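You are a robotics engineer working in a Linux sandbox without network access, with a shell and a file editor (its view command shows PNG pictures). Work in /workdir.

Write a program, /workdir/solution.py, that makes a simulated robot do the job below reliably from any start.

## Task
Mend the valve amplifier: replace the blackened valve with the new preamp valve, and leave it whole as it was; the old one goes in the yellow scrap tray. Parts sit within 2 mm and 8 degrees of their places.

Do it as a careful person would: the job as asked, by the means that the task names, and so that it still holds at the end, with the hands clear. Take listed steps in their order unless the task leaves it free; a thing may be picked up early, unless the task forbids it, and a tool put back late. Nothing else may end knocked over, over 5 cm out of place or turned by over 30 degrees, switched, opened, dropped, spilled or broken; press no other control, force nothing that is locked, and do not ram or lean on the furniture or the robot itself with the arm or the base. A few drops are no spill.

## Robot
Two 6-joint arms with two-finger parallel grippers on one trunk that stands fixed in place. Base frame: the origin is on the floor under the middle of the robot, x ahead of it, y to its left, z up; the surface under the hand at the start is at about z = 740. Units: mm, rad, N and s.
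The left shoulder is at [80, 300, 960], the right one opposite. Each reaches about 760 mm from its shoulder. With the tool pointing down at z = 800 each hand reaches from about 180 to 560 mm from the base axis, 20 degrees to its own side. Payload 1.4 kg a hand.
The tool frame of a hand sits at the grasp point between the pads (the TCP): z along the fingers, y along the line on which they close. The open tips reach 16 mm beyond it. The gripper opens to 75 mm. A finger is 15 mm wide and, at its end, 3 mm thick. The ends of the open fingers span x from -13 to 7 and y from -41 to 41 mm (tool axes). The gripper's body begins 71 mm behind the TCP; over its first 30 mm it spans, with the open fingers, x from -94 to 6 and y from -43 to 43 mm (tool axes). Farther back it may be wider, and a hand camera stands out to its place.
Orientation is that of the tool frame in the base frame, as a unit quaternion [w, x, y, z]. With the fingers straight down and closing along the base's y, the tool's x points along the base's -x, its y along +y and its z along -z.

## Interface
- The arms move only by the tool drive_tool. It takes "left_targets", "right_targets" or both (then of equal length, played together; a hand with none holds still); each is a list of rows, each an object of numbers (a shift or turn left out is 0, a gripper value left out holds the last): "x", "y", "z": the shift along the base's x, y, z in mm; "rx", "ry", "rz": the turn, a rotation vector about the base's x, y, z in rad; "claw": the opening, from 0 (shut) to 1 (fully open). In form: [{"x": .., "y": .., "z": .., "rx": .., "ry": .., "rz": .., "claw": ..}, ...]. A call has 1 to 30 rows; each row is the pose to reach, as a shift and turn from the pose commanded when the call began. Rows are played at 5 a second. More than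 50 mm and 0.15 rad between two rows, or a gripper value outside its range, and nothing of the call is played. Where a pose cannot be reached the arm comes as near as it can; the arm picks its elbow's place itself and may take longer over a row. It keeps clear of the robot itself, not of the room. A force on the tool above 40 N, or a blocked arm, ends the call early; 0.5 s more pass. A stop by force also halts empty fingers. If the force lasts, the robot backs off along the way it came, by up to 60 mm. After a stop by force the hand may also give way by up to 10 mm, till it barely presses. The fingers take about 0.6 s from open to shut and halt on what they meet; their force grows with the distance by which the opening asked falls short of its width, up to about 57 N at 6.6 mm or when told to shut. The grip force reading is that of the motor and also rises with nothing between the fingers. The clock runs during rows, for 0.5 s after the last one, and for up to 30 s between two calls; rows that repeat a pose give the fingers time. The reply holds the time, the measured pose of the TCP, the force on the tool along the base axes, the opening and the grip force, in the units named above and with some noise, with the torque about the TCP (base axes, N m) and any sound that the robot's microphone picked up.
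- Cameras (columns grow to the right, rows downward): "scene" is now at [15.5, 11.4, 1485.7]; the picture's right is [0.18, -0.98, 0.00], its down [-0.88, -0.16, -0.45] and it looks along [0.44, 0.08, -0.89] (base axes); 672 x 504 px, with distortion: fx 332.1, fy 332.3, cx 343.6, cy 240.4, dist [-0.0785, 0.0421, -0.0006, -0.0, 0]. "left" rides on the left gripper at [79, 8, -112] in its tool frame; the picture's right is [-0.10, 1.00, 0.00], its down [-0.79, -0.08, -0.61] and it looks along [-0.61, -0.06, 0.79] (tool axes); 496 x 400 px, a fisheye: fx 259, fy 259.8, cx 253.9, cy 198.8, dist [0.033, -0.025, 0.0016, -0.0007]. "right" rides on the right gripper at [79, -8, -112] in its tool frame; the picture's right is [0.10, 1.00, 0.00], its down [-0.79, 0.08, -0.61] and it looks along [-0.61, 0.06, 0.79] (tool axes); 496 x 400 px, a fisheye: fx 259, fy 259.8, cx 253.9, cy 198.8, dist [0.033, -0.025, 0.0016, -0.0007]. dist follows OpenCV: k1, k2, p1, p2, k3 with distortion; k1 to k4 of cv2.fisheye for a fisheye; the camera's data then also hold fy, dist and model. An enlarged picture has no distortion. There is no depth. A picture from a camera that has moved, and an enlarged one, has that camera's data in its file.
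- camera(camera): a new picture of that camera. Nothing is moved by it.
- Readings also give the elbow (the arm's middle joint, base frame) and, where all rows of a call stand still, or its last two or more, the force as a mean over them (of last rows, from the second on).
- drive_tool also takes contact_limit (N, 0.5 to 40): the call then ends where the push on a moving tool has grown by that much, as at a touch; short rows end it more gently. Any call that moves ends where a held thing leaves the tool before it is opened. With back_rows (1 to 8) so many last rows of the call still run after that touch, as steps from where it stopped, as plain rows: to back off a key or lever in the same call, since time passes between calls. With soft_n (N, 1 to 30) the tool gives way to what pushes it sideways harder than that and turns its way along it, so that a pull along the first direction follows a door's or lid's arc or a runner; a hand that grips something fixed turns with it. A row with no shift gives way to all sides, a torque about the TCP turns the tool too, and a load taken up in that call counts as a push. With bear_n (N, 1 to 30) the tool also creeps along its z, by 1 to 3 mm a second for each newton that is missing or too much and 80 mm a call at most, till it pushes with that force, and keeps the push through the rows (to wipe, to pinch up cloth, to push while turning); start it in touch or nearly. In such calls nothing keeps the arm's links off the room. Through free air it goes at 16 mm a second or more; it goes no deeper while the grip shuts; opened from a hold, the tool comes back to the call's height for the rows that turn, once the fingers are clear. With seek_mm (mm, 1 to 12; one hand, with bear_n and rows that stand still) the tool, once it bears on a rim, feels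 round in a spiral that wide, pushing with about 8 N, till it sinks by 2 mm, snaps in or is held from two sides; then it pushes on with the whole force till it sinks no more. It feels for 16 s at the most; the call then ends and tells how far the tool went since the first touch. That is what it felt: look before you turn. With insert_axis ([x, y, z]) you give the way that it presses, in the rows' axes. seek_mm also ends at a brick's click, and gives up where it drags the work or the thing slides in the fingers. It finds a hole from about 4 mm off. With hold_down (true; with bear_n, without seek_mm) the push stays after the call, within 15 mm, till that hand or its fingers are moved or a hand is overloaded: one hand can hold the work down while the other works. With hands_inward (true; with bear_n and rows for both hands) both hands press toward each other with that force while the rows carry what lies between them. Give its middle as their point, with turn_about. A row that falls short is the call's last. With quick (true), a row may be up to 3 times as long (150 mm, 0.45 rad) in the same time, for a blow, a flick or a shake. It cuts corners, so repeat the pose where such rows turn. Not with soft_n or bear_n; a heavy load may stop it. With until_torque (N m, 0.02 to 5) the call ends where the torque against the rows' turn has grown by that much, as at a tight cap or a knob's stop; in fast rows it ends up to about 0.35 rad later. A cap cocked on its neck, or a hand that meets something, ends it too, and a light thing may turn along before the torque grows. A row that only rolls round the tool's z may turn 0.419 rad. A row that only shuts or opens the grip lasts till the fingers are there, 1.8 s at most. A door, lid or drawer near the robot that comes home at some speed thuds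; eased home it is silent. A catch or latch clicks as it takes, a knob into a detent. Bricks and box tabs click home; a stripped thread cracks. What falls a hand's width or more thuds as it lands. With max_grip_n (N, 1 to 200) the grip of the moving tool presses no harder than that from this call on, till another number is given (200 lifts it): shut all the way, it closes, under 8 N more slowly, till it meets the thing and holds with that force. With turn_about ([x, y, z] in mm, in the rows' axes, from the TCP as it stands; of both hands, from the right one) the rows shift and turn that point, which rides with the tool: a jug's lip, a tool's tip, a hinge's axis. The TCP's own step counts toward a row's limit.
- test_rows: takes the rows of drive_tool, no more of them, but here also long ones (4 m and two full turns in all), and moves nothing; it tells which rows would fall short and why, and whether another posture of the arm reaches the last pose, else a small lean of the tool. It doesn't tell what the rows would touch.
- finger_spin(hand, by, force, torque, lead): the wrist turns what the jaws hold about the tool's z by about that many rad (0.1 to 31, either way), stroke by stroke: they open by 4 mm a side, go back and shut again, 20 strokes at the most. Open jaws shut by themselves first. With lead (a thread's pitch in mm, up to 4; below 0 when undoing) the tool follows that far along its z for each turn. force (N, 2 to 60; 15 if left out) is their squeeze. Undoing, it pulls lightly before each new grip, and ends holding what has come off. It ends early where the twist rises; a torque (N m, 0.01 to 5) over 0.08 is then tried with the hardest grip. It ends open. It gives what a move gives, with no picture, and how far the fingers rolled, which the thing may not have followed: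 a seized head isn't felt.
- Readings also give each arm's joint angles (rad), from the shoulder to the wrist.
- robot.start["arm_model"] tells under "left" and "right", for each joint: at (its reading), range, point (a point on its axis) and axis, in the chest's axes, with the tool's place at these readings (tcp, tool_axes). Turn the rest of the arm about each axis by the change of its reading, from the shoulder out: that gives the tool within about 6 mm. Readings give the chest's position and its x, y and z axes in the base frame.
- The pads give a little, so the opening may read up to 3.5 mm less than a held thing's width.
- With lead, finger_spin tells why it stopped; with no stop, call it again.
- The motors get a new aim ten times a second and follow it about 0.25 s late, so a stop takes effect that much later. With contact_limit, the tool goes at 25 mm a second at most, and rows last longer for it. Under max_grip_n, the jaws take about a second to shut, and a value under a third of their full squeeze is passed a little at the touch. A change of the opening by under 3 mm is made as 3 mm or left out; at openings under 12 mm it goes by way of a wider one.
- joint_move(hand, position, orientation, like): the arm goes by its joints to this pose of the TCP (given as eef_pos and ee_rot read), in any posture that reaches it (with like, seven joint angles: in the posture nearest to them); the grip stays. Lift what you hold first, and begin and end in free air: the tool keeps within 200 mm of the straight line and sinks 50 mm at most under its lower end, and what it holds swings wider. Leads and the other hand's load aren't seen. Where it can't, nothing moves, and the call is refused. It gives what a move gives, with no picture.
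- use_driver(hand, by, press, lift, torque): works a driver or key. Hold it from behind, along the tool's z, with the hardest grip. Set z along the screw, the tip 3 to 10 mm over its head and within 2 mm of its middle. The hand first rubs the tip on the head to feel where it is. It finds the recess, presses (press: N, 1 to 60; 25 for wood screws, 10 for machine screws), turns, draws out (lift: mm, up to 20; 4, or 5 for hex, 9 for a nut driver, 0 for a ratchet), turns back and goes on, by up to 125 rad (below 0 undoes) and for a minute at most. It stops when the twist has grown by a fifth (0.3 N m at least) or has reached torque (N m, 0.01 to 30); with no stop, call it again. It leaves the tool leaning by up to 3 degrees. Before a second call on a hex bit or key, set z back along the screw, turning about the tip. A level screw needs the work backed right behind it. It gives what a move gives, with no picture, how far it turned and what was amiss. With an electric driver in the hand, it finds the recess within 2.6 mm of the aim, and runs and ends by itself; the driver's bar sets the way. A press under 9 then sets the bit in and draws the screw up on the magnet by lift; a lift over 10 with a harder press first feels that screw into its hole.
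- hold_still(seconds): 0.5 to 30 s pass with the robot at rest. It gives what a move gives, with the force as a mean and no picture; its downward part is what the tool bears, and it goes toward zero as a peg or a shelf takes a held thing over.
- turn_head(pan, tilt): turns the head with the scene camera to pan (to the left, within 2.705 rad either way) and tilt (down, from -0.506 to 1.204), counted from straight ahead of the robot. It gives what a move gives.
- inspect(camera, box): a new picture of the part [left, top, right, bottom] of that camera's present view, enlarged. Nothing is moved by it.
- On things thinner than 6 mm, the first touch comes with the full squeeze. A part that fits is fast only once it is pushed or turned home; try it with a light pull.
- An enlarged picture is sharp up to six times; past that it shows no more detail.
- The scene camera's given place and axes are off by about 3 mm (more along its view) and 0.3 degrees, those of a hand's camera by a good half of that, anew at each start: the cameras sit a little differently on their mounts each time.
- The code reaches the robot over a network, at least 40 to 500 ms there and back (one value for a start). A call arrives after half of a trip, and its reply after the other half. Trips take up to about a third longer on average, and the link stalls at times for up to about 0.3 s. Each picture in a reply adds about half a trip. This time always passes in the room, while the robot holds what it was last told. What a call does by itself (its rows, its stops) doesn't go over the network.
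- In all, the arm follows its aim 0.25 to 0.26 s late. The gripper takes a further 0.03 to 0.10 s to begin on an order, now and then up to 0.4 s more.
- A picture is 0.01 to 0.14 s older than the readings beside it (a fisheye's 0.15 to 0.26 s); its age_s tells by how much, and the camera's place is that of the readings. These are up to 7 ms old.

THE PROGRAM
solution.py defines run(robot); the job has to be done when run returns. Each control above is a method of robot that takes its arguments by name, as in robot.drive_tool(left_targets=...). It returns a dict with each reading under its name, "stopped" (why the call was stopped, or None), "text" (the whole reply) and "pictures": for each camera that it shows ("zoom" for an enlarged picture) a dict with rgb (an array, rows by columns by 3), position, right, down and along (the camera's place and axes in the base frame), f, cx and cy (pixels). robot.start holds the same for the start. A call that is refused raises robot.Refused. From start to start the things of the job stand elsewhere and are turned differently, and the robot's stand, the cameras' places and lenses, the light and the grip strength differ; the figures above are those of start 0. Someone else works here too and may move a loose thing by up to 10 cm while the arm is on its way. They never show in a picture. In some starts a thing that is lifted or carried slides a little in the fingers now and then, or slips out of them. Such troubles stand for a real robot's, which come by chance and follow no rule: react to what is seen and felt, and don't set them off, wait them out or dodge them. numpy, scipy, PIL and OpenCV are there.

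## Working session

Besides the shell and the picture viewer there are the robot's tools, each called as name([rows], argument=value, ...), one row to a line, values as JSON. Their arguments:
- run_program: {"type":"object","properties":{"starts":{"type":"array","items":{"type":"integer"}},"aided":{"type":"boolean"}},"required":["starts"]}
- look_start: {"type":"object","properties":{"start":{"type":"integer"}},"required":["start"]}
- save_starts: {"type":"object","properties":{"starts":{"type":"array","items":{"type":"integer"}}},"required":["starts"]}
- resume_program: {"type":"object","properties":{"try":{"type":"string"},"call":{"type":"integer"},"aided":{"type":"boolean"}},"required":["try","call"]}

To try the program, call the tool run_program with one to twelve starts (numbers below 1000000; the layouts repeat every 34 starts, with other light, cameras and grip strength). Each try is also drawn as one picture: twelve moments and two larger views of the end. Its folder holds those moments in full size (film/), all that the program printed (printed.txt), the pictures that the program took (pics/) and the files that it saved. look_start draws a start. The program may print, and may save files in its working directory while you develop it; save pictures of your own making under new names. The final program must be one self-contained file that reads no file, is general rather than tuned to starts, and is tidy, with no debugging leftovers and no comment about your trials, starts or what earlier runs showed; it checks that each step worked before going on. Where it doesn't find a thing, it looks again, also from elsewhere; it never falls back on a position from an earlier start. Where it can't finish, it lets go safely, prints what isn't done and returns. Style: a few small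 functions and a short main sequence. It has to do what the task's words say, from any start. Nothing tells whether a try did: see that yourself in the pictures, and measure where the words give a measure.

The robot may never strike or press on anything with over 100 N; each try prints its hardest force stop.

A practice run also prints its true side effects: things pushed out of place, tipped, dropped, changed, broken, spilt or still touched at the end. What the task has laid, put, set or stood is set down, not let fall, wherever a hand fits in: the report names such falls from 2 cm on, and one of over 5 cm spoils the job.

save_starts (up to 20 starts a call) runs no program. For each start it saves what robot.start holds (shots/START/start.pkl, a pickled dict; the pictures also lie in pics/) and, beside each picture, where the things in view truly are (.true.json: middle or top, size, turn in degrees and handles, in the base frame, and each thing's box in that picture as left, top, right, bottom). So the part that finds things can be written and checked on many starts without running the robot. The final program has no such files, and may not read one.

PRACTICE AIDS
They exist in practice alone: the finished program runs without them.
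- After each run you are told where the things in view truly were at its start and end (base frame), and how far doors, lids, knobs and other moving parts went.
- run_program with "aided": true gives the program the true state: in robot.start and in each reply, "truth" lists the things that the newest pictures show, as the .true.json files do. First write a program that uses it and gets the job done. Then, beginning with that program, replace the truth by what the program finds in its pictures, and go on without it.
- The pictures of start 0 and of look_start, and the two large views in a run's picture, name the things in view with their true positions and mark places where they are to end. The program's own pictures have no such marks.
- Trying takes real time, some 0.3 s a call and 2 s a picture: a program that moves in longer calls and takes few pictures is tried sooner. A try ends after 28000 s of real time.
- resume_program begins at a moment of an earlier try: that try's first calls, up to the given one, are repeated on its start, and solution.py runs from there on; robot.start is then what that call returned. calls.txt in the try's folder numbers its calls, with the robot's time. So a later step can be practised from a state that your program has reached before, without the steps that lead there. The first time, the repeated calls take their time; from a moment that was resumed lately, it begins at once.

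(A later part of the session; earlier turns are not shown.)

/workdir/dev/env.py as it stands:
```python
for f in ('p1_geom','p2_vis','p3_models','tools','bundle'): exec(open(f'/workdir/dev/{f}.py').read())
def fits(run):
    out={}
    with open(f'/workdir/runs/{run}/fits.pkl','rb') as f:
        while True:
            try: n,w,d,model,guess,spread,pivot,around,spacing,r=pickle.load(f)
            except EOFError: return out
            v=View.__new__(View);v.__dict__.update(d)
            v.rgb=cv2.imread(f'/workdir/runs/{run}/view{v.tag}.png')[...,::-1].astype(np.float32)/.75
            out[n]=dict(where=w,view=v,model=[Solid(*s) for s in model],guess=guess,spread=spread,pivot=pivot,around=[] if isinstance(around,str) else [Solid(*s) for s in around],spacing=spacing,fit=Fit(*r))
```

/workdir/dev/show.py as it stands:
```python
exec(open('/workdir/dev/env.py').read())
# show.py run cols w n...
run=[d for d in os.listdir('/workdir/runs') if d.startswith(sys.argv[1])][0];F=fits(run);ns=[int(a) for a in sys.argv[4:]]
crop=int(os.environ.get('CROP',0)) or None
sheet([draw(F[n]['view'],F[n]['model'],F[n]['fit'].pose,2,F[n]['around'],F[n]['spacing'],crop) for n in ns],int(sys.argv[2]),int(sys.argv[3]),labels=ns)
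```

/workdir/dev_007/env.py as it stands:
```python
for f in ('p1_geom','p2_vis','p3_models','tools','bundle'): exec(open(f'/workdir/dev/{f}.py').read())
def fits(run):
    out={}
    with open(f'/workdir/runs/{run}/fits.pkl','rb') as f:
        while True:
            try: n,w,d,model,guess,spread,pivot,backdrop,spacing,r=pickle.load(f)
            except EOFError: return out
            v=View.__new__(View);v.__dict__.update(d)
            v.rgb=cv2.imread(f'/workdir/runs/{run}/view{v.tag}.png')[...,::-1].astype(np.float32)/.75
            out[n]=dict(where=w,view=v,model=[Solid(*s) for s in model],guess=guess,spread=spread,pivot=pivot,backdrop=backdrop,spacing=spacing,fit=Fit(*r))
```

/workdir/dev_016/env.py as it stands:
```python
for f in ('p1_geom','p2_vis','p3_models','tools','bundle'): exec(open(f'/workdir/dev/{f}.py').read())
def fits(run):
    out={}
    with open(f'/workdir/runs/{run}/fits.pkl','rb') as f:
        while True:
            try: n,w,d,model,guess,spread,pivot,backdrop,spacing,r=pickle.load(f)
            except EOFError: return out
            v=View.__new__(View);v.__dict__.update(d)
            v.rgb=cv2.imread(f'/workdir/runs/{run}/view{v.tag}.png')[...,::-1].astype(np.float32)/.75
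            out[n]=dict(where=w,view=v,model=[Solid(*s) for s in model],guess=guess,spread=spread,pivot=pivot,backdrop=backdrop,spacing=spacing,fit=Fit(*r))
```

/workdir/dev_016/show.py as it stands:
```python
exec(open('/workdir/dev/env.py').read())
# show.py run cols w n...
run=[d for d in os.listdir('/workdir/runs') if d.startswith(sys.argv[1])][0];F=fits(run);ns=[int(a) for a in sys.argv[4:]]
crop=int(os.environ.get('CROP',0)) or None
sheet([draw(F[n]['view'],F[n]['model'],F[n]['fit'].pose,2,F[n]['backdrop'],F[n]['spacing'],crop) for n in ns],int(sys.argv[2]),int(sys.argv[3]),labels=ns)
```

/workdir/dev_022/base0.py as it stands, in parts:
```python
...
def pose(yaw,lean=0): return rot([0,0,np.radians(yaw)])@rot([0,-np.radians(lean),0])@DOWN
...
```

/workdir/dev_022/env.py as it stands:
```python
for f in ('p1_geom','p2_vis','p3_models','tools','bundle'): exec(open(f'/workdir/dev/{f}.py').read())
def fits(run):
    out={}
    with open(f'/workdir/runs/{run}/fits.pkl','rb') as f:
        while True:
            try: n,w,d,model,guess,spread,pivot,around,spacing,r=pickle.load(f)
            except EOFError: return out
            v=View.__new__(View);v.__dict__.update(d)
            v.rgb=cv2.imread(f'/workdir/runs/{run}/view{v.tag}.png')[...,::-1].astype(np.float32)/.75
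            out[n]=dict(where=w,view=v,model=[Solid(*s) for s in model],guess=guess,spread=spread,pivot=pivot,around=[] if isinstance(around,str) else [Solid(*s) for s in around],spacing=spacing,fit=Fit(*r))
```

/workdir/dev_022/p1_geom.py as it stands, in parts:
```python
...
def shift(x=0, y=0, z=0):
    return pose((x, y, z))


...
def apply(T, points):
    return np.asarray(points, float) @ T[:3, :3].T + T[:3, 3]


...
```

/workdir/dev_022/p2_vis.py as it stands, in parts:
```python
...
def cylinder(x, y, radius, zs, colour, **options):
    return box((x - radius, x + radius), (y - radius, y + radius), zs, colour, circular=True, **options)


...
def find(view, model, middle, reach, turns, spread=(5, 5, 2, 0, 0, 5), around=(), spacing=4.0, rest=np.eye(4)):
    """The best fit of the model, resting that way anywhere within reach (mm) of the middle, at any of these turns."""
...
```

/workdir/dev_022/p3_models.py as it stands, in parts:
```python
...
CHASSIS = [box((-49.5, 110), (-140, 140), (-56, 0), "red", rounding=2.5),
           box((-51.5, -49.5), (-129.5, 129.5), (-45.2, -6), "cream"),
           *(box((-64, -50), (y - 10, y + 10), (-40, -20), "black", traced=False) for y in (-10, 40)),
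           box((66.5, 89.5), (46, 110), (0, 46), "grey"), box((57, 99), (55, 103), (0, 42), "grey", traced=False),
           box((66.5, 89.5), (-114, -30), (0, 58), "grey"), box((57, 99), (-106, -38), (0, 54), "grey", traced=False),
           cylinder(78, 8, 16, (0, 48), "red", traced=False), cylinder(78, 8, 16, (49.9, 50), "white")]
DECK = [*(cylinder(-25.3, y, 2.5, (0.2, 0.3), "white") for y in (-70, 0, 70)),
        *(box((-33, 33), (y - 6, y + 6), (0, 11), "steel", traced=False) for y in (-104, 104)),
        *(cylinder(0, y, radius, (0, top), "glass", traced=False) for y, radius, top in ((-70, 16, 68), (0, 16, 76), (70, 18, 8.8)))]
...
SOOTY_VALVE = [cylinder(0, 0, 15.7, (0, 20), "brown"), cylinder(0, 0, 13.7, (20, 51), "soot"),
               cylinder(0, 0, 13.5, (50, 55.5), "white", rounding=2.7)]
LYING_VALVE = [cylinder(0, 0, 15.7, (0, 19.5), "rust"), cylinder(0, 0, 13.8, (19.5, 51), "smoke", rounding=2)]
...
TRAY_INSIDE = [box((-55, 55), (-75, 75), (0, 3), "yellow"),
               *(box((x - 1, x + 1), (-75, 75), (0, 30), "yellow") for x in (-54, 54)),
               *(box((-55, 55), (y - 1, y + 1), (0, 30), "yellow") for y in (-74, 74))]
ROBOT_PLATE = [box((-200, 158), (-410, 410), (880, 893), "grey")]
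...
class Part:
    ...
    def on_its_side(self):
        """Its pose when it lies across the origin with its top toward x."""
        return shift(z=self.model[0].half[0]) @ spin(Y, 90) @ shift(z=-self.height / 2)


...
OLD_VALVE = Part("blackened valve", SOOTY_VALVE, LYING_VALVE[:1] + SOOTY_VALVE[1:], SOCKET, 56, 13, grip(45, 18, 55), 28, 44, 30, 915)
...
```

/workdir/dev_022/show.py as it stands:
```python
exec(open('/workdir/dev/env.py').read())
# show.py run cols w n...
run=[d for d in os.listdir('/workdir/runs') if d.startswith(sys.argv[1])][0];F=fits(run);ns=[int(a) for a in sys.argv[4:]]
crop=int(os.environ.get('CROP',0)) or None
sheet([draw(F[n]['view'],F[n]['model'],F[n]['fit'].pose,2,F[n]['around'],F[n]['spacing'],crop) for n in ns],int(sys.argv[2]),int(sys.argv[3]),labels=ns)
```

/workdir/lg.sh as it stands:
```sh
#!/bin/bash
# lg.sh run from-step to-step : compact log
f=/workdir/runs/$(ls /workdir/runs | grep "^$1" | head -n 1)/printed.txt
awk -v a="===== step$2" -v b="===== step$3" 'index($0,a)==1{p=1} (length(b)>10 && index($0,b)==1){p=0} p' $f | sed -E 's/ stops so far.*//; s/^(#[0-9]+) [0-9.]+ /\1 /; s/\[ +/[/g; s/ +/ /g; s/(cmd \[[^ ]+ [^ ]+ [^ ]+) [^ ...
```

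View /workdir/runs/023_start74/film.png

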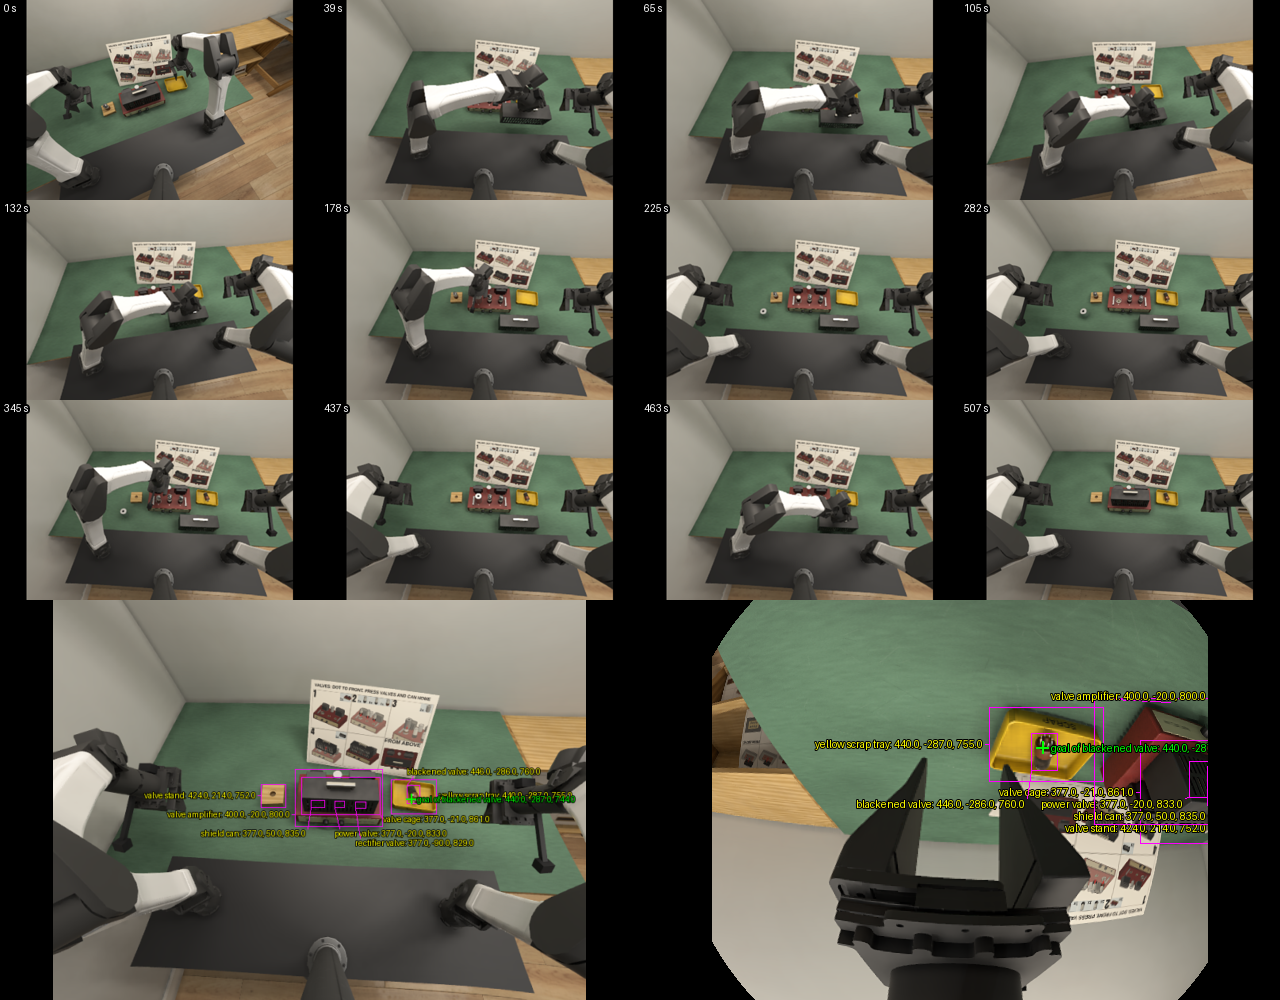

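```bash
cd /workdir && ./lg.sh 023_start74 0 1 | cut -c1-190 | sed -n 14,130p
```

```text
#11 l move<settle<fetch [377.8 -21.5 979.1] cmd [6.6 1.4 -2.1] short [-0.7 0.1 1.] F [-4. 1.2 -1.7] w 50.0 0.0
 fit4 anchor<see<fetch [377.6 -19.1 806.3 0.3 0.1 0.4] d [0.4 2.3 0.2 0.3 0.1 0.1] share 0.71 n 119
#13 l move<settle<fetch [378.1 -20.3 946.5] cmd [0. 1.6 -33.8] short [-1. -1.2 -1.3] F [-0.2 0.4 2.1] w 50.0 0.1
 fit5 anchor<see<fetch [377.7 -21.3 805.7 -0.1 0.2 0.3] d [0.6 0.2 -0.4 -0.1 0.1 -0.1] share 0.77 n 140
#15 l move<settle<fetch [377.5 -22.3 919.6] cmd [-0. -0.7 -26.7] short [-0.3 0.8 0.6] F [-3.5 0.9 -0.6] w 50.0 0.1
#16 l set_opening<fetch [378. -22.4 918.4] cmd [0. 0. 0.] short [-0.5 0.1 1.2] F [-1.8 0.8 2.1] w 13.8 54.3
#17 l move<fetch [378.7 -21.8 922.1] cmd [0. 0. 8.] short [-0.7 -0.6 4.3] F [-0.9 -0.8 -6.6] w 13.8 54.0
#18 l move<fetch [376.7 -21. 931.2] cmd [-0.7 -0.6 12.3] short [1.3 -1.4 3.2] F [0. -1.2 -7. ] w 13.8 54.1
#19 l move<fetch [377.9 -19. 946.3] cmd [1.3 -1.4 17.2] short [0.1 -3.4 2.1] F [1. -0.2 -7.6] w 13.8 53.7
#20 l move<rise<carry<put_aside [377.5 -20. 1019.7] cmd [0. 0. 72.1] short [0.4 1. -1.3] F [0.3 0.5 -7.2] w 13.8 53.9
 truth cage [376, -16, 960] 0 1; blackened [377, 50, 824] 0 0
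 fit6 see_load<carry<put_aside [376.5 -16.2 905.6 0.9 -0. 0.7] d [0.1 1.2 -1.9 0. -0.2 0. ] share 0.85 n 192
 fit7 best<see_load<carry<put_aside [376.5 -16.1 905.6 0.9 -0. 0.7] d [-0.2 -37. -7.6 -20. -0.4 -0.3] share 0.86 n 193
#22 l move<travel<carry<put_aside [242.1 -188.9 1015.8] cmd [-133.3 -174.3 -1.5] short [2.1 -5.4 2.4] F [-1.6 6.1 -5.8] w 13.8 54.2
 truth cage [241, -185, 956] -1 1
 fit8 see_load<carry<put_aside [241.8 -185.9 901.3 1.3 -0.4 -0.1] d [0.8 -1.3 -0.3 0.2 -0.4 0.3] share 0.96 n 204
 fit9 best<see_load<carry<put_aside [241.9 -186. 901.2 1.2 -0.4 -0.1] d [0.1 20.4 22.1 10.1 -0.6 0. ] share 0.97 n 205
#24 l move<settle<carry<put_aside [245.2 -191.1 931.7] cmd [2.2 -3.8 -87.2] short [-0.9 -1.6 -3.1] F [-0.3 -0.6 -1.7] w 13.8 54.0
#25 l move<settle<carry<put_aside [246.3 -192.5 927.7] cmd [-0.9 -1.6 -3.1] short [-2. -0.2 0.9] F [-1.7 2.1 -3.7] w 13.8 53.4
 truth cage [245, -190, 868] 0 0
 fit10 see_load<carry<put_aside [246.1 -192. 813.1 0. -0.3 0.8] d [0. -0.1 -0.2 -0.1 0.1 -0.1] share 0.92 n 199
 fit11 best<see_load<carry<put_aside [246.1 -192.1 812.9 0. -0.3 0.8] d [-0.3 20.2 21.5 10. -0.3 -0.1] share 0.92 n 199
#27 l move<settle<carry<put_aside [244.3 -193.7 882.6] cmd [-2.2 -0.1 -44.9] short [-0.2 1.1 0.2] F [0.2 0.6 -2.5] w 13.8 54.1
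#28 l lower<set_down<put_aside [245.4 -193. 880.8] cmd [-0.1 0.4 -3.] short [-1.2 -0.3 -1.2] F [-0.5 -0.2 -1.9] w 13.8 53.9
#29 l lower<set_down<put_aside [243.9 -192.9 877.2] cmd [-0.5 0.2 -3.] short [1. 0.1 0.6] F [-0.1 -0.9 -2.2] w 13.8 54.4
#30 l lower<set_down<put_aside [244. -200. 880.3] cmd [0.1 0.1 -3.] short [-0. 7.2 -6.1] F [-0.3 3.6 1. ] w 13.4 53.9
#31 l lower<set_down<put_aside [243.1 -200.2 880.2] cmd [0. 3. -3.] short [0.9 3.2 -2.9] F [-1.4 3.6 2.4] w 13.4 54.2
#32 l lower<set_down<put_aside [244.3 -199.8 880. ] cmd [0.4 3. -3.] short [-0.8 2.6 -2.8] F [-3. 4. 0.1] w 13.4 53.8
#33 l lower<set_down<put_aside [244.8 -199.3 879.4] cmd [-0.1 2.9 -3.] short [-0.6 2.4 -2.4] F [-0.2 1.7 5.3] w 13.4 53.8
Setback: the cage bears on something above the table.
#34 l move<rise<carry<put_aside [244. -188.3 1005.4] cmd [0. 0. 143.2] short [0.8 -11. 17.2] F [-0.9 0.2 -6.9] w 13.4 54.0
 truth cage [242, -176, 922] 0 2
 fit12 see_load<carry<put_aside [241.6 -175.6 867.8 2.1 0.6 0.9] d [-0.3 9.4 -23. 0.6 0. 0.4] share 0.97 n 210
 fit13 best<see_load<carry<put_aside [241.7 -175.7 867.3 2. 0.7 0.9] d [-0. -10. -2.3 -9.4 -0.5 0.4] share 0.95 n 208
#36 l move<rise<travel<carry<put_aside [243.4 -188.6 1049.9] cmd [0. 0. 40.6] short [0.6 0.3 -3.9] F [-4.2 7.5 -7.8] w 13.4 53.9
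#37 l move<travel<carry<put_aside [243.9 -196. 1042. ] cmd [0.5 -11.4 -7.9] short [0. -4. -0.] F [0. 0.7 -2.2] w 13.4 53.7
 truth cage [244, -185, 960] 0 0
 fit14 see_load<carry<put_aside [244.7 -186.1 905.7 0.8 -0. 0.8] d [2. -0.6 1.5 -0.4 -0.2 0.3] share 0.95 n 205
 fit15 best<see_load<carry<put_aside [244.7 -186. 905.8 0.8 -0. 0.8] d [1.9 8.9 -10.2 0.3 -0.6 0.6] share 0.96 n 206
#39 l move<settle<carry<put_aside [244. -199.5 950.1] cmd [-1.5 -4.3 -91.5] short [-1.6 -0.8 0.4] F [-0.1 -0.6 -2.3] w 13.4 54.3
 truth cage [244, -188, 868] 0 0
 fit16 see_load<carry<put_aside [245. -190.3 813.6 0.4 -0.1 0.6] d [-0.3 0.1 -0.2 -0. 0.2 -0.1] share 0.94 n 205
 fit17 best<see_load<carry<put_aside [244.9 -190.3 813.6 0.4 -0.1 0.6] d [1.7 -11. -12.2 -9.8 -0.5 0.5] share 0.94 n 205
#41 l move<settle<carry<put_aside [242.4 -199.7 904.4] cmd [-1.7 -0.9 -45.4] short [-0.1 -0.7 0.3] F [0.5 0.1 -1.7] w 13.4 53.9
#42 l lower<set_down<put_aside [242.3 -200.3 901.2] cmd [-0. -0.3 -3.] short [0.1 0.3 0.2] F [-1.2 1. -2.4] w 13.4 53.7
#43 l lower<set_down<put_aside [242.9 -200.2 898. ] cmd [0. -0.1 -3.] short [-0.6 -0.2 0.2] F [0.9 0.7 -2. ] w 13.4 54.4
#44 l lower<set_down<put_aside [244.6 -208.2 901.4] cmd [-0.2 -0.1 -3.] short [-1.9 7.9 -6.4] F [-0.7 -0.4 0. ] w 0.0 41.6 stopped in row 3 (left hand): the held thing left the tool; the com
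Setback: the cage slipped out of the left hand.
--- survey step0 after call 44
#45 l move<rise<travel<park<survey [245.4 -209.2 947.6] cmd [0. 0. 48.6] short [-0.8 1. 2.4] F [0.5 -0.3 -2.3] w 0.0 41.6
#46 l move<travel<park<survey<survey [268.9 417.7 950.7] cmd [24.6 629.2 2.4] short [1.1 2.3 -0.7] F [-0.9 -2. -1.9] w 0.0 41.4
 truth cage [243, -190, 799] 0 0
 fit18 best<find<find<survey<survey [377.4 -20.7 805.8 0. 0. 0.5] d [-12.6 24.3 3.8 0. 0. -17.5] share 0.81 n 364
 fit19 survey<survey [376.1 -21.3 806.8 0. 0. 0.3] d [-1.3 -0.7 1. 0. 0. -0.2] share 0.82 n 419
 fit20 best<look_for<locate [247.4 -192.8 742.3 -0.2 -2.1 0.2] d [0.9 0.3 -2.5 0. -2.1 -10.1] share 0.71 n 217
#51 l move<travel<fetch [245.5 -191.3 954.2] cmd [-25.6 -610.2 -0.7] short [-2.2 -1.2 -4.2] F [-2.2 4.3 -0.3] w 60.4 0.1
#52 l move<travel<fetch [242.1 -187.2 929. ] cmd [-2.2 -1.2 -23.9] short [1.2 -5.3 1.3] F [-1.7 1.6 0.8] w 60.4 0.0
#53 l move<settle<fetch [243.3 -193.4 930.7] cmd [1.2 -5.3 1.3] short [0. 0.9 -0.4] F [0.2 0.9 1.5] w 60.4 0.0
 fit21 anchor<see<fetch [376.1 -21.3 806.8 0. 0. 0.3] d [0. 0. 0. 0. 0. 0.] share 0.00 n 0
 fit22 anchor<see<fetch [376.1 -21.3 806.8 0. 0. 0.3] d [0. 0. 0. 0. 0. 0.] share 0.00 n 0
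 fit23 anchor<see<fetch [376.1 -21.3 806.8 0. 0. 0.3] d [0. 0. 0. 0. 0. 0.] share 0.00 n 0
 fit24 see<fetch [236.5 -192.2 746.5 0.2 2.4 -0.1] d [-10.9 0.6 4.2 0.4 4.4 -0.3] share 0.80 n 154
#55 l move<settle<fetch [243.9 -196.1 935.8] cmd [-2. 0.8 3.7] short [-2.6 3.5 -1.4] F [-3.5 4.9 0. ] w 60.4 0.2
#56 l move<settle<fetch [240.7 -192.7 934.2] cmd [-2.6 3.5 -1.4] short [0.6 0.1 0.2] F [-3.2 4.5 -0.3] w 60.4 0.1
#57 l move<settle<fetch [239.2 -189.5 898.1] cmd [0.6 0.1 -34.8] short [2.1 -3.1 1.3] F [-0.5 2.4 1.1] w 60.4 0.1
 fit25 anchor<see<fetch [373.4 -21.7 806.6 -0.4 0.1 0.8] d [-2.6 -0.4 -0.2 -0.4 0.1 0.5] share 0.81 n 28
 fit26 anchor<see<fetch [372.4 -20.9 807.1 -0.6 -0.1 1.1] d [-3.7 0.4 0.3 -0.6 -0.1 0.7] share 0.81 n 28
 fit27 anchor<see<fetch [371.1 -19.8 807.5 -0.9 -0.4 1.3] d [-5. 1.5 0.7 -0.9 -0.4 1. ] share 0.81 n 27
 fit28 see<fetch [240.6 -191.6 745.9 0.2 0.6 0.2] d [4. 0.6 -0.5 0. -1.8 0.3] share 0.89 n 202
#59 l move<settle<fetch [239.8 -191.9 895. ] cmd [2.6 -2.5 0.9] short [2. -0.1 4.] F [2.5 -4.3 0.6] w 60.4 0.1
#60 l move<settle<fetch [242.4 -193.6 898.8] cmd [2. -0.1 4.] short [-0.6 1.6 0.2] F [1.1 -0.5 -2. ] w 60.4 0.0
#61 l move<settle<fetch [240.9 -190.9 864.5] cmd [-0.6 1.6 -38.8] short [0.9 -1.1 -4.5] F [0.3 0.3 2.2] w 60.4 0.1
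#62 l move<settle<fetch [242.4 -191.9 859.5] cmd [0.9 -1.1 -4.5] short [-0.6 -0.1 0.5] F [-3.6 4.5 0.5] w 60.4 0.0
#63 l set_opening<fetch [242. -192.6 860. ] cmd [0. 0. 0.] short [0.4 0.7 -0.5] F [-1.1 3.2 1.8] w 13.8 53.9
#64 l move<fetch [242.8 -192. 862.1] cmd [0. 0. 8.] short [-0.8 -0.6 5.9] F [-0.7 0.8 -5.5] w 13.8 54.0
#65 l move<fetch [240.5 -188.9 872.7] cmd [-0.8 -0.6 13.9] short [1.5 -3.7 3.3] F [-0.2 1.6 -3.4] w 13.5 54.3
#66 l move<fetch [240. -190.2 884.2] cmd [1.5 -3.7 17.3] short [2. -2.4 5.8] F [0.7 -1.3 -6.7] w 13.8 53.9
#67 l move<rise<carry<put_aside [242.4 -191.3 1024.9] cmd [0. 0. 136.7] short [-2.4 1.1 -4.] F [-2.4 4.1 -6.7] w 13.8 54.2
 truth cage [242, -185, 951] 0 0
 fit29 see_load<carry<put_aside [242.1 -187.1 896.7 0. -0. 0.4] d [1.6 1.9 -14.1 -0.8 -0.8 0.4] share 0.96 n 204
 fit30 best<see_load<carry<put_aside [242.2 -187.2 896.5 0. -0. 0.4] d [0.7 -36.6 -21.8 -20.9 -0.6 0.7] share 0.96 n 204
#69 l move<rise<travel<carry<put_aside [242.1 -190.4 1032.2] cmd [0. 0. 7.4] short [0.3 -0.9 0.1] F [-1.7 3.8 -6.8] w 13.8 53.6
#70 l move<travel<carry<put_aside [243. -196.2 1035. ] cmd [0.3 -5.7 -0.] short [-0.6 0.1 -2.8] F [-2.8 6.7 -6.8] w 13.8 54.4
 truth cage [243, -191, 962] 0 1
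 fit31 see_load<carry<put_aside [243.9 -192.9 906.8 -0.3 -0.2 0.3] d [0.6 -0.4 0. -0.1 0. 0.1] share 0.92 n 202
 fit32 best<see_load<carry<put_aside [244. -192.9 906.7 -0.3 -0.2 0.3] d [1.7 21.7 8.3 9. -0.6 0.7] share 0.92 n 202
#72 l move<settle<carry<put_aside [239.1 -193.2 943.3] cmd [-1.4 0.2 -92.] short [2.5 -2.8 -0.3] F [0.8 0.7 -1.9] w 13.8 53.3
#73 l move<settle<carry<put_aside [242.7 -195.3 939.4] cmd [2.5 -2.8 -0.3] short [-1.1 -0.7 3.6] F [1.3 -2.8 -3.5] w 13.8 53.6
#74 l move<settle<carry<put_aside [243.4 -197.1 941.6] cmd [-1.1 -0.7 3.6] short [-1.8 1.1 1.4] F [-2.7 3.5 -5. ] w 13.8 53.7
 truth cage [242, -191, 868] 0 0
 fit33 see_load<carry<put_aside [242.1 -192.5 812.7 0.2 -0.1 0.4] d [-1.9 0.4 -0.7 0.1 0. -0.2] share 0.94 n 203
 fit34 best<see_load<carry<put_aside [242.1 -192.5 812.6 0.2 -0.1 0.4] d [-0.4 -17.3 7. -10.8 -0.6 0.5] share 0.94 n 203
#76 l move<settle<carry<put_aside [243.7 -195.3 901. ] cmd [0.1 0.9 -43.9] short [-0.2 -0.9 -3.3] F [-0.3 0. -2.2] w 13.8 54.4
#77 l move<settle<carry<put_aside [241.7 -196.1 895.6] cmd [-0.2 -0.9 -3.3] short [1.8 -0.1 2.1] F [-2.6 5.6 -3.6] w 13.8 54.7
#78 l move<settle<carry<put_aside [244.2 -196.1 896.8] cmd [1.8 -0.1 2.1] short [-0.7 -0.1 0.9] F [-2.1 4. -4.7] w 13.8 54.2
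#79 l lower<set_down<put_aside [243.8 -196.3 896.2] cmd [-0.3 -0. -3.] short [0.1 0.2 -2.4] F [0.6 -0.4 -2.7] w 13.8 53.9
#80 l lower<set_down<put_aside [244.4 -196. 894.2] cmd [-0.1 0.1 -3.] short [-0.7 -0.2 -1.] F [-0.1 1.7 -2.5] w 13.8 53.7
#81 l lower<set_down<put_aside [243.5 -196.8 891.3] cmd [-0.4 -0.1 -3.] short [0.5 0.7 -0.1] F [-0.6 1.2 -2. ] w 13.8 53.8
#82 l lower<set_down<put_aside [241.5 -196.2 888.3] cmd [0. 0.3 -3.] short [2. -0.3 0.] F [0.8 -0.3 -1.7] w 13.8 54.0
#83 l lower<set_down<put_aside [242.3 -196.9 885.5] cmd [0.8 0. -3.] short [0. 0.7 -0.2] F [0.1 -0.2 -2. ] w 13.8 53.7
#84 l lower<set_down<put_aside [242.3 -196.5 883.4] cmd [0.5 0.3 -3.] short [0.5 -0.1 -0.9] F [0.4 -0.4 -2.1] w 13.8 54.6
#85 l lower<set_down<put_aside [243. -196.1 878.9] cmd [0.5 0.1 -3.] short [-0.2 -0.3 1.5] F [-0.8 2.1 -4. ] w 13.8 53.9
#86 l lower<set_down<put_aside [243. -196.9 875.8] cmd [0.2 -0. -3.] short [0.2 0.8 0.1] F [-1.3 0.7 -2.9] w 13.8 53.8
#87 l lower<set_down<put_aside [243.1 -196.1 872.7] cmd [0.2 0.3 -3.] short [0.1 -0.5 0.1] F [-0.5 -0.4 1.4] w 13.8 54.2
#88 l lower<set_down<put_aside [243.1 -196.7 872.1] cmd [0.2 -0. -3.] short [0.2 0.6 -2.4] F [0.5 -0.9 0.9] w 13.8 54.2
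#89 l lower<set_down<put_aside [243.7 -196.5 870.9] cmd [0.2 0.2 -3.] short [-0.4 0. -1.8] F [-1.9 3.6 6.6] w 13.8 53.8
#90 l lower<set_down<put_aside [244.6 -198.6 870.6] cmd [-0.1 0.1 -3.] short [-1. 2.2 -2.7] F [-4.3 7.1 5. ] w 13.8 54.2
#91 l lower<set_down<put_aside [244.9 -200.5 870.2] cmd [-0.4 1. -3.] short [-0.7 2.9 -2.6] F [-1.6 4.8 9.2] w 13.8 53.9
#92 l ease_off<let_go<set_down<put_aside [245.3 -200.4 871.2] cmd [0. 0. 3.7] short [-0.4 -0.1 2.7] F [-3.4 5.2 2.7] w 13.8 53.9
#93 l set_opening<let_go<set_down<put_aside [244.8 -200.6 871.5] cmd [0. 0. 0.] short [0.5 0.2 -0.3] F [0.4 -0.8 -0.8] w 49.7 0.0
#94 l move<let_go<set_down<put_aside [247.2 -205.3 929.4] cmd [0. 0. 60.] short [-2.4 4.7 2.1] F [-0.4 -0.4 -1.8] w 49.7 0.1
--- survey step0 after call 94
#95 l move<rise<travel<park<survey [246.3 -205.8 949.9] cmd [0. 0. 20.6] short [0.9 0.5 0.1] F [0.2 0. -2.6] w 49.7 0.1
#96 l move<travel<park<survey<survey [273. 418.9 954.5] cmd [23.7 625.8 0.1] short [-3. 1.1 -4.5] F [-0.1 0.1 -0.2] w 49.7 0.1
 truth cage [244, -194, 799] 0 0
 fit35 best<find<find<survey<survey [377.2 -20.5 805.8 0. 0. 0.4] d [-7.8 4.5 3.8 0. 0. -5.6] share 0.81 n 362
 fit36 survey<survey [376.1 -21.3 806.8 0. 0. 0.3] d [-1.2 -0.8 1. 0. 0. -0.1] share 0.81 n 416
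```

```bash
cd /workdir && ./lg.sh 023_start71 2 3 | cut -c1-190 | tail -n 28; echo; ./lg.sh 023_start75 5 | cut -c1-190 | head -n 40
```

```text
#118 r set_opening<scrap [447.6 -225.5 805.7] cmd [0. 0. 0.] short [0. 0.1 1.5] F [1.7 0.5 0.9] w 27.4 8.5
#119 r move<scrap [448.2 -226.9 799.6] cmd [-0.1 -1.7 -8.] short [-0.7 -0.3 -1.9] F [-0.5 -0.4 1.4] w 27.4 8.7
#120 r move<scrap [453.9 -225.9 789.2] cmd [7.2 1.1 -9.9] short [1.5 0.1 0.5] F [-2.6 -0.2 3. ] w 27.4 8.5
#121 r move<scrap [463. -225.9 780.9] cmd [8.4 1.3 -8.5] short [-0.7 1.3 -0.2] F [-3.5 -0.3 2.7] w 27.4 7.9
#122 r move<scrap [466.8 -224.6 772.5] cmd [3.2 2. -8.2] short [-0.6 0.7 0.2] F [-3.4 -0.7 2.1] w 27.1 5.2
#123 r set_opening<let_go<scrap [466.9 -224.3 772.9] cmd [0. 0. 0.] short [-0.1 -0.3 -0.4] F [-1. 0.4 -0.2] w 44.2 0.0
#124 r move<let_go<scrap [467.1 -223.7 827.8] cmd [0. 0. 60.] short [-0.2 -0.6 5.1] F [1. 0. -2.3] w 44.2 0.0
--- survey step2 after call 124
#125 r move<rise<travel<park<survey [469.8 -224.4 951.2] cmd [0. 0. 122.2] short [-2.7 0.7 -1.2] F [0.6 0.6 -1.6] w 44.2 0.2
#126 r move<travel<park<survey<survey [271. -420.8 953.5] cmd [-199.8 -195.6 -1.2] short [-1. 0.8 -3.5] F [3.2 -0.6 0.3] w 44.2 0.0
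 truth blackened [450, -225, 760] 9 93
 fit38 survey<survey [377.1 32.3 803.7 0. 0. -0.3] d [-0. 0. 0. 0. 0. 0.] share 0.76 n 365
 fit39 best<find<find<find_tray<locate [446.2 -223.2 743.1 0. 0. -15.4] d [15.8 -0.2 1.5 0. 0. 24.9] share 0.98 n 118
 fit40 best<look_for<locate [450.9 -225.5 757.9 124.7 5.6 -124.7] d [3. -3.3 0.5 -0. -0. 5.5] share 0.29 n 43
 fit41 best<look_for<locate [415.5 -144.5 757.1 80.9 61. -80.9] d [-8.3 3.2 -0.3 0. 0. 14.4] share 0.13 n 29
 fit42 look_for<locate [380.1 103. 805.3 -0.1 0.7 -0.3] d [2.5 0.6 1.6 -0.1 0.7 0. ] share 0.08 n 13
 fit43 best<look_for<locate [456.6 65.7 819.3 -67.8 70.2 67.8] d [-2.7 5.1 -0. -0. 0. -1.7] share 0.63 n 17
 fit44 best<locate [450.9 -225.5 757.9 124.7 5.6 -124.7] d [3. -3.3 0.5 -0. -0. 5.5] share 0.29 n 43
Setback: the blackened valve is not to be seen where it was looked for.
--- survey step2 after call 132
 fit45 best<find<find<survey<survey [376.4 33.2 803.5 0. 0. -0.4] d [-8.6 23.2 1.5 0. 0. -18.4] share 0.80 n 362
 fit46 survey<survey [376.2 32.1 803.4 0. 0. -0.4] d [-0.2 -1. -0.1 0. 0. -0. ] share 0.75 n 362
 fit47 best<find<find<find_tray<locate [444.8 -223.1 743. 0. 0. -15.3] d [15.4 0.2 1.6 0. 0. 25.1] share 0.98 n 118
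 fit48 best<look_for<locate [427.8 -226. 756.5 -4.5 89.9 4.5] d [0.9 0.9 -0.6 -0. 0. 6.1] share 0.52 n 72
 fit49 best<look_for<locate [427.6 -226.3 756.9 -5.9 89.9 5.9] d [-0.8 -3.3 -0.2 -0. 0. 7.9] share 0.48 n 67
 fit50 best<look_for<locate [441.7 124.5 816.2 0. 0. -15.4] d [-2.3 0.9 -0.2 0. 0. -0. ] share 0.28 n 39
 fit51 best<locate [427.8 -226. 756.5 -4.5 89.9 4.5] d [0.9 0.9 -0.6 -0. 0. 6.1] share 0.52 n 72
 fit52 best<find<find<find_tray<is_in_tray [444.8 -223.1 743. 0. 0. -15.3] d [15.4 0.2 1.6 0. 0. 25.1] share 0.98 n 118

===== step5 after call 227 cpu 38
--- survey step5 after call 227
 fit82 survey<survey [431.8 83.5 800.4 0. 0. 0. ] d [-0. -0. 0. 0. 0. 0.] share 0.85 n 416
 fit83 best<look_for<locate [301. -87. 737.7 -0.3 -0.4 0.2] d [2. -3.1 -0.7 -0.3 -0.4 0.1] share 0.68 n 226
#232 l move<travel<fetch [300.6 -84.6 950. ] cmd [30.5 -509.8 -1.1] short [-0.3 -1.7 0.] F [-3. 3.2 -1.5] w 61.0 0.0
#233 l move<travel<fetch [299.9 -87.4 913.1] cmd [-0.3 -1.7 -38.3] short [0.4 1.1 -1.4] F [-0.3 0.2 1.5] w 61.0 0.0
 truth cage [275, -151, 799] 0 0
 fit84 anchor<see<fetch [433.9 80.7 801.2 -0.3 -0.4 -0.5] d [2.2 -2.8 0.8 -0.3 -0.4 -0.5] share 0.04 n 18
 fit85 anchor<see<fetch [433.9 80.7 801.2 -0.3 -0.4 -0.5] d [2.2 -2.8 0.8 -0.3 -0.4 -0.5] share 0.04 n 18
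 fit86 anchor<see<fetch [433.9 80.7 801.2 -0.3 -0.4 -0.5] d [2.2 -2.8 0.8 -0.3 -0.4 -0.5] share 0.04 n 18
 fit87 see<fetch [291.7 -112.1 738.5 0.1 0.8 -0.1] d [-9.3 -25.1 0.8 0.4 1.1 -0.2] share 0.83 n 176
#235 l move<settle<fetch [292.9 -114.3 913.6] cmd [-6.7 -24.8 -0.6] short [0.3 2.1 -1.1] F [-3.6 3.8 0.3] w 61.0 0.1
#236 l move<settle<fetch [290.6 -110.6 878.1] cmd [0.3 2.1 -36.1] short [2.6 -1.6 -0.6] F [0.7 0.5 1.6] w 61.0 0.0
 truth cage [267, -174, 799] 0 0
 fit88 anchor<see<fetch [434.2 81.5 802.4 -0. -0.5 -0.4] d [2.4 -2. 2. -0. -0.5 -0.4] share 0.31 n 14
 fit89 anchor<see<fetch [434.2 81.5 802.4 -0. -0.5 -0.4] d [2.4 -2. 2.1 -0. -0.5 -0.4] share 0.31 n 14
 fit90 anchor<see<fetch [434.2 81.5 802.4 -0. -0.5 -0.4] d [2.4 -2. 2.1 -0. -0.5 -0.4] share 0.31 n 14
 fit91 see<fetch [274.2 -99.7 737.2 0.8 -1.4 0. ] d [-17.5 12.4 -1.4 0.7 -2.1 0.1] share 0.08 n 65
Setback: the cage is not to be seen where it was looked for.
--- survey step5 after call 237
#238 l move<rise<travel<park<survey [292.5 -112.7 945. ] cmd [0. 0. 71.9] short [-1.9 2.1 5.] F [-0.1 1.2 -2.4] w 61.0 0.1
#239 l move<travel<park<survey<survey [268. 418.6 950.7] cmd [-22.5 532.7 5.] short [2. 1.4 -0.7] F [-2.4 -2.7 -2.1] w 61.0 0.0
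 fit92 best<find<find<survey<survey [431. 84.9 801.6 0. 0. -0. ] d [-9. 24.9 -0.4 0. 0. -18. ] share 0.83 n 361
 fit93 survey<survey [430.9 84.2 800.8 0. 0. -0. ] d [-0.1 -0.7 -0.8 0. 0. 0. ] share 0.85 n 432
 fit94 best<look_for<locate [271. -169.4 737.1 0.7 -0.1 0.5] d [2. -0.5 -1.7 0.7 -0.1 0.5] share 0.71 n 216
#244 l move<travel<fetch [273.6 -169.8 953.3] cmd [2.8 -589.4 -0.7] short [-2.8 -1. -3.3] F [-3.1 5. -0.5] w 61.0 0.0
#245 l move<travel<fetch [270.2 -167.7 917.5] cmd [-2.8 -1. -35.2] short [0.6 -3.1 0.6] F [-0.8 -0.3 2.1] w 61.0 0.1
 fit95 anchor<see<fetch [430.9 84.2 800.8 0. 0. -0. ] d [0. 0. 0. 0. 0. 0.] share 0.00 n 0
 fit96 anchor<see<fetch [430.9 84.2 800.8 0. 0. -0. ] d [0. 0. 0. 0. 0. 0.] share 0.00 n 0
 fit97 anchor<see<fetch [430.9 84.2 800.8 0. 0. -0. ] d [0. 0. 0. 0. 0. 0.] share 0.00 n 0
 fit98 see<fetch [276.9 -168.3 740.4 0.3 -1. 0.1] d [5.9 1.1 3.3 -0.4 -0.8 -0.4] share 0.81 n 159
#247 l move<settle<fetch [273.8 -169.6 917.9] cmd [4.8 -1.2 3.9] short [1.2 0.7 3.5] F [2.3 -3.1 0.1] w 61.0 0.0
#248 l move<settle<fetch [275. -168.8 919.5] cmd [1.2 0.7 3.5] short [-0. -0.1 1.9] F [0.9 -4. -0.5] w 61.0 0.1
#249 l move<settle<fetch [275.2 -168.7 892.3] cmd [-0. -0.1 -33.1] short [-0.2 -0.2 -5.9] F [0.2 0.4 1.8] w 61.0 0.0
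#250 l move<settle<fetch [274.3 -169.2 885.2] cmd [-0.2 -0.2 -5.9] short [0.7 0.3 1.2] F [-1. 3.2 1.5] w 61.0 0.1
 fit99 anchor<see<fetch [430.9 84.2 800.8 0. 0. -0. ] d [0. 0. 0. 0. 0. 0.] share 0.00 n 0
 fit100 anchor<see<fetch [430.9 84.2 800.8 0. 0. -0. ] d [0. 0. 0. 0. 0. 0.] share 0.00 n 0
 fit101 anchor<see<fetch [430.9 84.2 800.8 0. 0. -0. ] d [0. 0. 0. 0. 0. 0.] share 0.00 n 0
 fit102 see<fetch [276.7 -172.3 738.2 -0.1 -1.4 -0.1] d [-0.2 -4. -2.2 -0.4 -0.4 -0.2] share 0.44 n 132
Setback: the cage is not to be seen where it was looked for.
```

```bash
cd /workdir && python3 dev/show.py 023_start75 2 800 98 102 && cp pics/a.png pics/b.png && CROP=50 python3 dev/show.py 023_start71 2 600 40 48; for d in runs/02[123]_*; do ./lg.sh $(basename $d) 2 3 | grep -E "look_for<locate" | head -n 1 | sed -E 's/.*share//' ; done | sort | tr '\n' ';'; echo; for d in runs/02[123]_*; do ./lg.sh $(basename $d) 5 | grep -E "fit[0-9]+ see<fetch" | sed -E 's/.*share//' ; done | sort | head -n 20| tr '\n' ';'
```

```text
 0.29 n 43; 0.40 n 59; 0.40 n 60; 0.42 n 63; 0.43 n 64; 0.44 n 62; 0.45 n 63; 0.45 n 65; 0.45 n 66; 0.45 n 67; 0.46 n 63; 0.46 n 65; 0.46 n 68; 0.48 n 69; 0.48 n 74; 0.49 n 77; 0.50 n 68; 0.50 n 71; 0.50 n 74; 0.51 n 70; 0.51 n 75; 0.52 n 68; 0.52 n 69; 0.52 n 70; 0.52 n 70; 0.52 n 72; 0.53 n 70; 0.53 n 71; 0.53 n 73; 0.54 n 80; 0.55 n 74; 0.55 n 87; 0.56 n 71; 0.56 n 74; 0.58 n 80; 0.60 n 85;
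 0.08 n 65; 0.16 n 75; 0.44 n 132; 0.69 n 161; 0.76 n 153; 0.77 n 167; 0.79 n 166; 0.79 n 167; 0.80 n 154; 0.80 n 158; 0.80 n 158; 0.80 n 166; 0.80 n 170; 0.81 n 154; 0.81 n 156; 0.81 n 157; 0.81 n 157; 0.81 n 159; 0.81 n 161; 0.81 n 161;
```

View /workdir/pics/b.png

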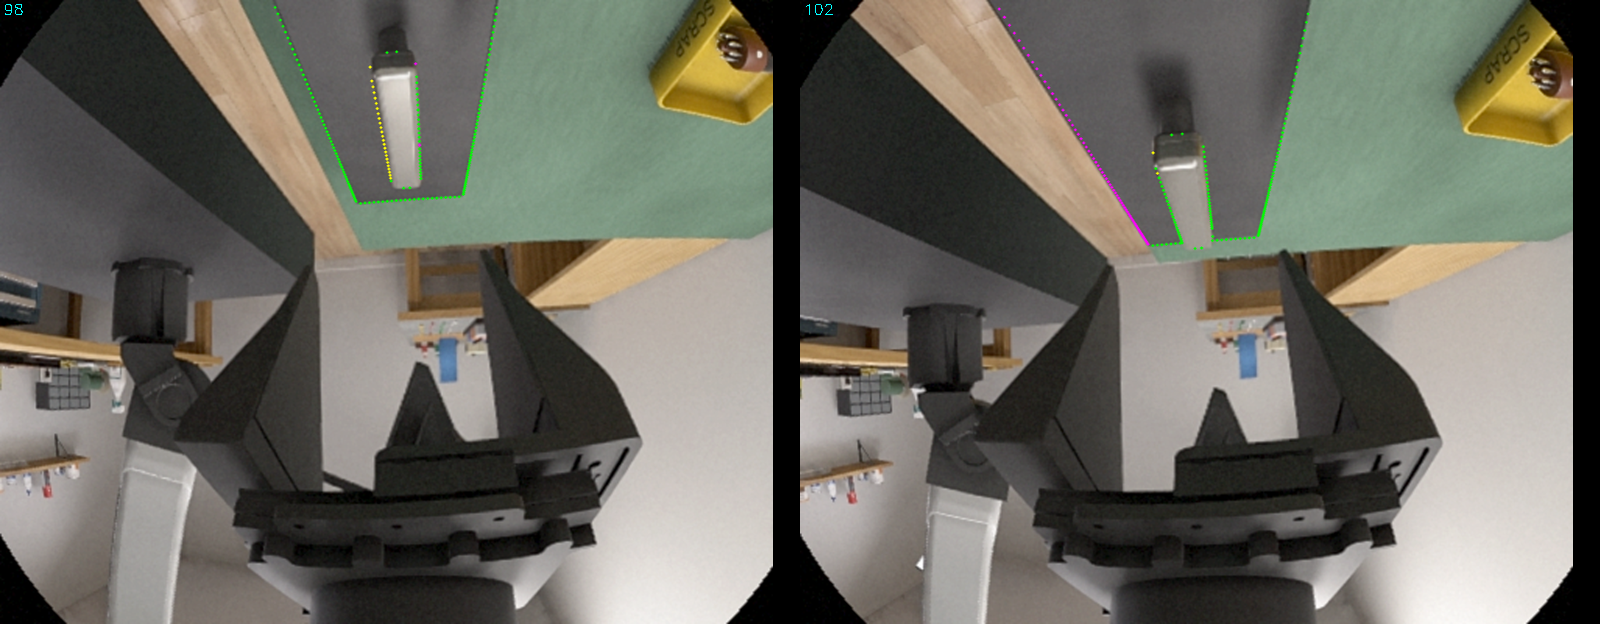

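View /workdir/pics/a.png

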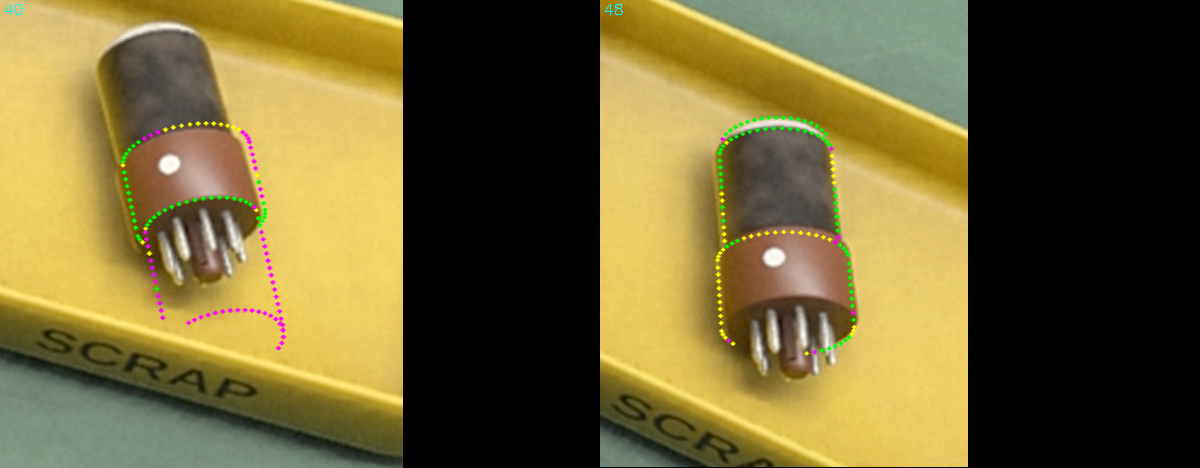

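```bash
cd /workdir && cat > dev/t21.py <<'E'
exec(open('/workdir/dev/env.py').read())
import glob,sys
from multiprocessing import Pool
V={'now':OLD_VALVE.lying,
   'smoke':LYING_VALVE[:1]+[cylinder(0,0,13.7,(20,51),'smoke'),SOOTY_VALVE[2]],
   'grey':LYING_VALVE[:1]+[cylinder(0,0,13.7,(20,51),'grey'),SOOTY_VALVE[2]],
   'plain':LYING_VALVE,
   'smoke+disc':LYING_VALVE[:1]+[cylinder(0,0,13.7,(20,51),'smoke'),SOOTY_VALVE[2],cylinder(0,0,15.5,(-.1,-.05),'brown')]}
def one(d):
    F=fits(os.path.basename(d))
    f=next(f for f in F.values() if f['where'].startswith('best<look_for<locate') and len(f['around'])>=len(ROBOT_PLATE+CHASSIS+DECK+TRAY_INSIDE) and f['fit'].pose[1,3]<-150)
    T=f['fit'].pose; mid=apply(T,(0,0,28)); z=f['pivot'][2]
    out=[]
    for m in V.values():
        for sp in ((5,5,2,0,0,10),(5,5,3,0,3,10)):
            r=find(f['view'],m,shift(mid[0],mid[1],z),45,range(0,360,30),sp,f['around'],2,OLD_VALVE.on_its_side())
            out.append((r.share,r.count,r.pose[0,2]))
    return out
if __name__=='__main__':
    R=np.array(Pool(8).map(one,sorted(glob.glob('/workdir/runs/02[123]_*'))))
    for i,k in enumerate([k+s for k in V for s in('','+tilt')]):
        print(k,np.percentile(R[:,i,0],[0,10,50,100]).round(2),np.percentile(R[:,i,1],[0,50]),'wrong way',(R[:,i,2]<.5).sum())
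E
nproc; time OMP_NUM_THREADS=1 python3 dev/t21.py; for s in 3 4; do for d in runs/02[123]_*; do ./lg.sh $(basename $d) $s $((s+1)) | grep -E "fit[0-9]+ see<fetch" | sed -E 's/.*share//' ; done | sort | head -n 20| tr '\n' ';'; echo; done;  for d in runs/02[123]_*; do ./lg.sh $(basename $d) 2 3 | grep -E "fit[0-9]+ see<scrap" | sed -E 's/.*share//' ; done | sort | head -n 10| tr '\n' ';'
```

```text
2
now [0.38 0.45 0.51 0.61] [59. 70.] wrong way 0
now+tilt [0.49 0.51 0.6  0.79] [76. 90.] wrong way 0
smoke [0.33 0.44 0.48 0.58] [53.  70.5] wrong way 0
smoke+tilt [0.43 0.52 0.62 0.73] [73. 89.] wrong way 0
grey [0.08 0.11 0.23 0.5 ] [15.  35.5] wrong way 33
grey+tilt [0.1  0.12 0.25 0.59] [17. 37.] wrong way 33
plain [0.37 0.46 0.51 0.59] [50. 63.] wrong way 0
plain+tilt [0.42 0.47 0.52 0.63] [58. 64.] wrong way 0
smoke+disc [0.42 0.44 0.53 0.61] [82.  95.5] wrong way 0
smoke+disc+tilt [0.46 0.51 0.57 0.66] [100.  112.5] wrong way 0
 0.76 n 152; 0.77 n 151; 0.78 n 142; 0.78 n 153; 0.79 n 148; 0.79 n 150; 0.79 n 152; 0.79 n 154; 0.79 n 155; 0.79 n 155; 0.80 n 148; 0.80 n 152; 0.80 n 155; 0.80 n 157; 0.80 n 157; 0.81 n 149; 0.81 n 157; 0.81 n 157; 0.81 n 158; 0.82 n 150;
 0.00 n 0; 0.00 n 0; 0.00 n 0; 0.00 n 0; 0.00 n 0; 0.00 n 0; 0.00 n 0; 0.00 n 4; 0.42 n 42; 0.85 n 55; 0.85 n 60; 0.85 n 63; 0.90 n 56; 0.95 n 57; 0.95 n 57; 0.95 n 57; 0.95 n 58; 0.95 n 58; 0.95 n 58; 0.95 n 58;
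 0.67 n 123; 0.69 n 124; 0.70 n 124; 0.71 n 124; 0.71 n 127; 0.72 n 125; 0.72 n 126; 0.73 n 119; 0.73 n 123; 0.73 n 125;
real	3m35.042s
user	6m56.163s
sys	0m8.277s
```

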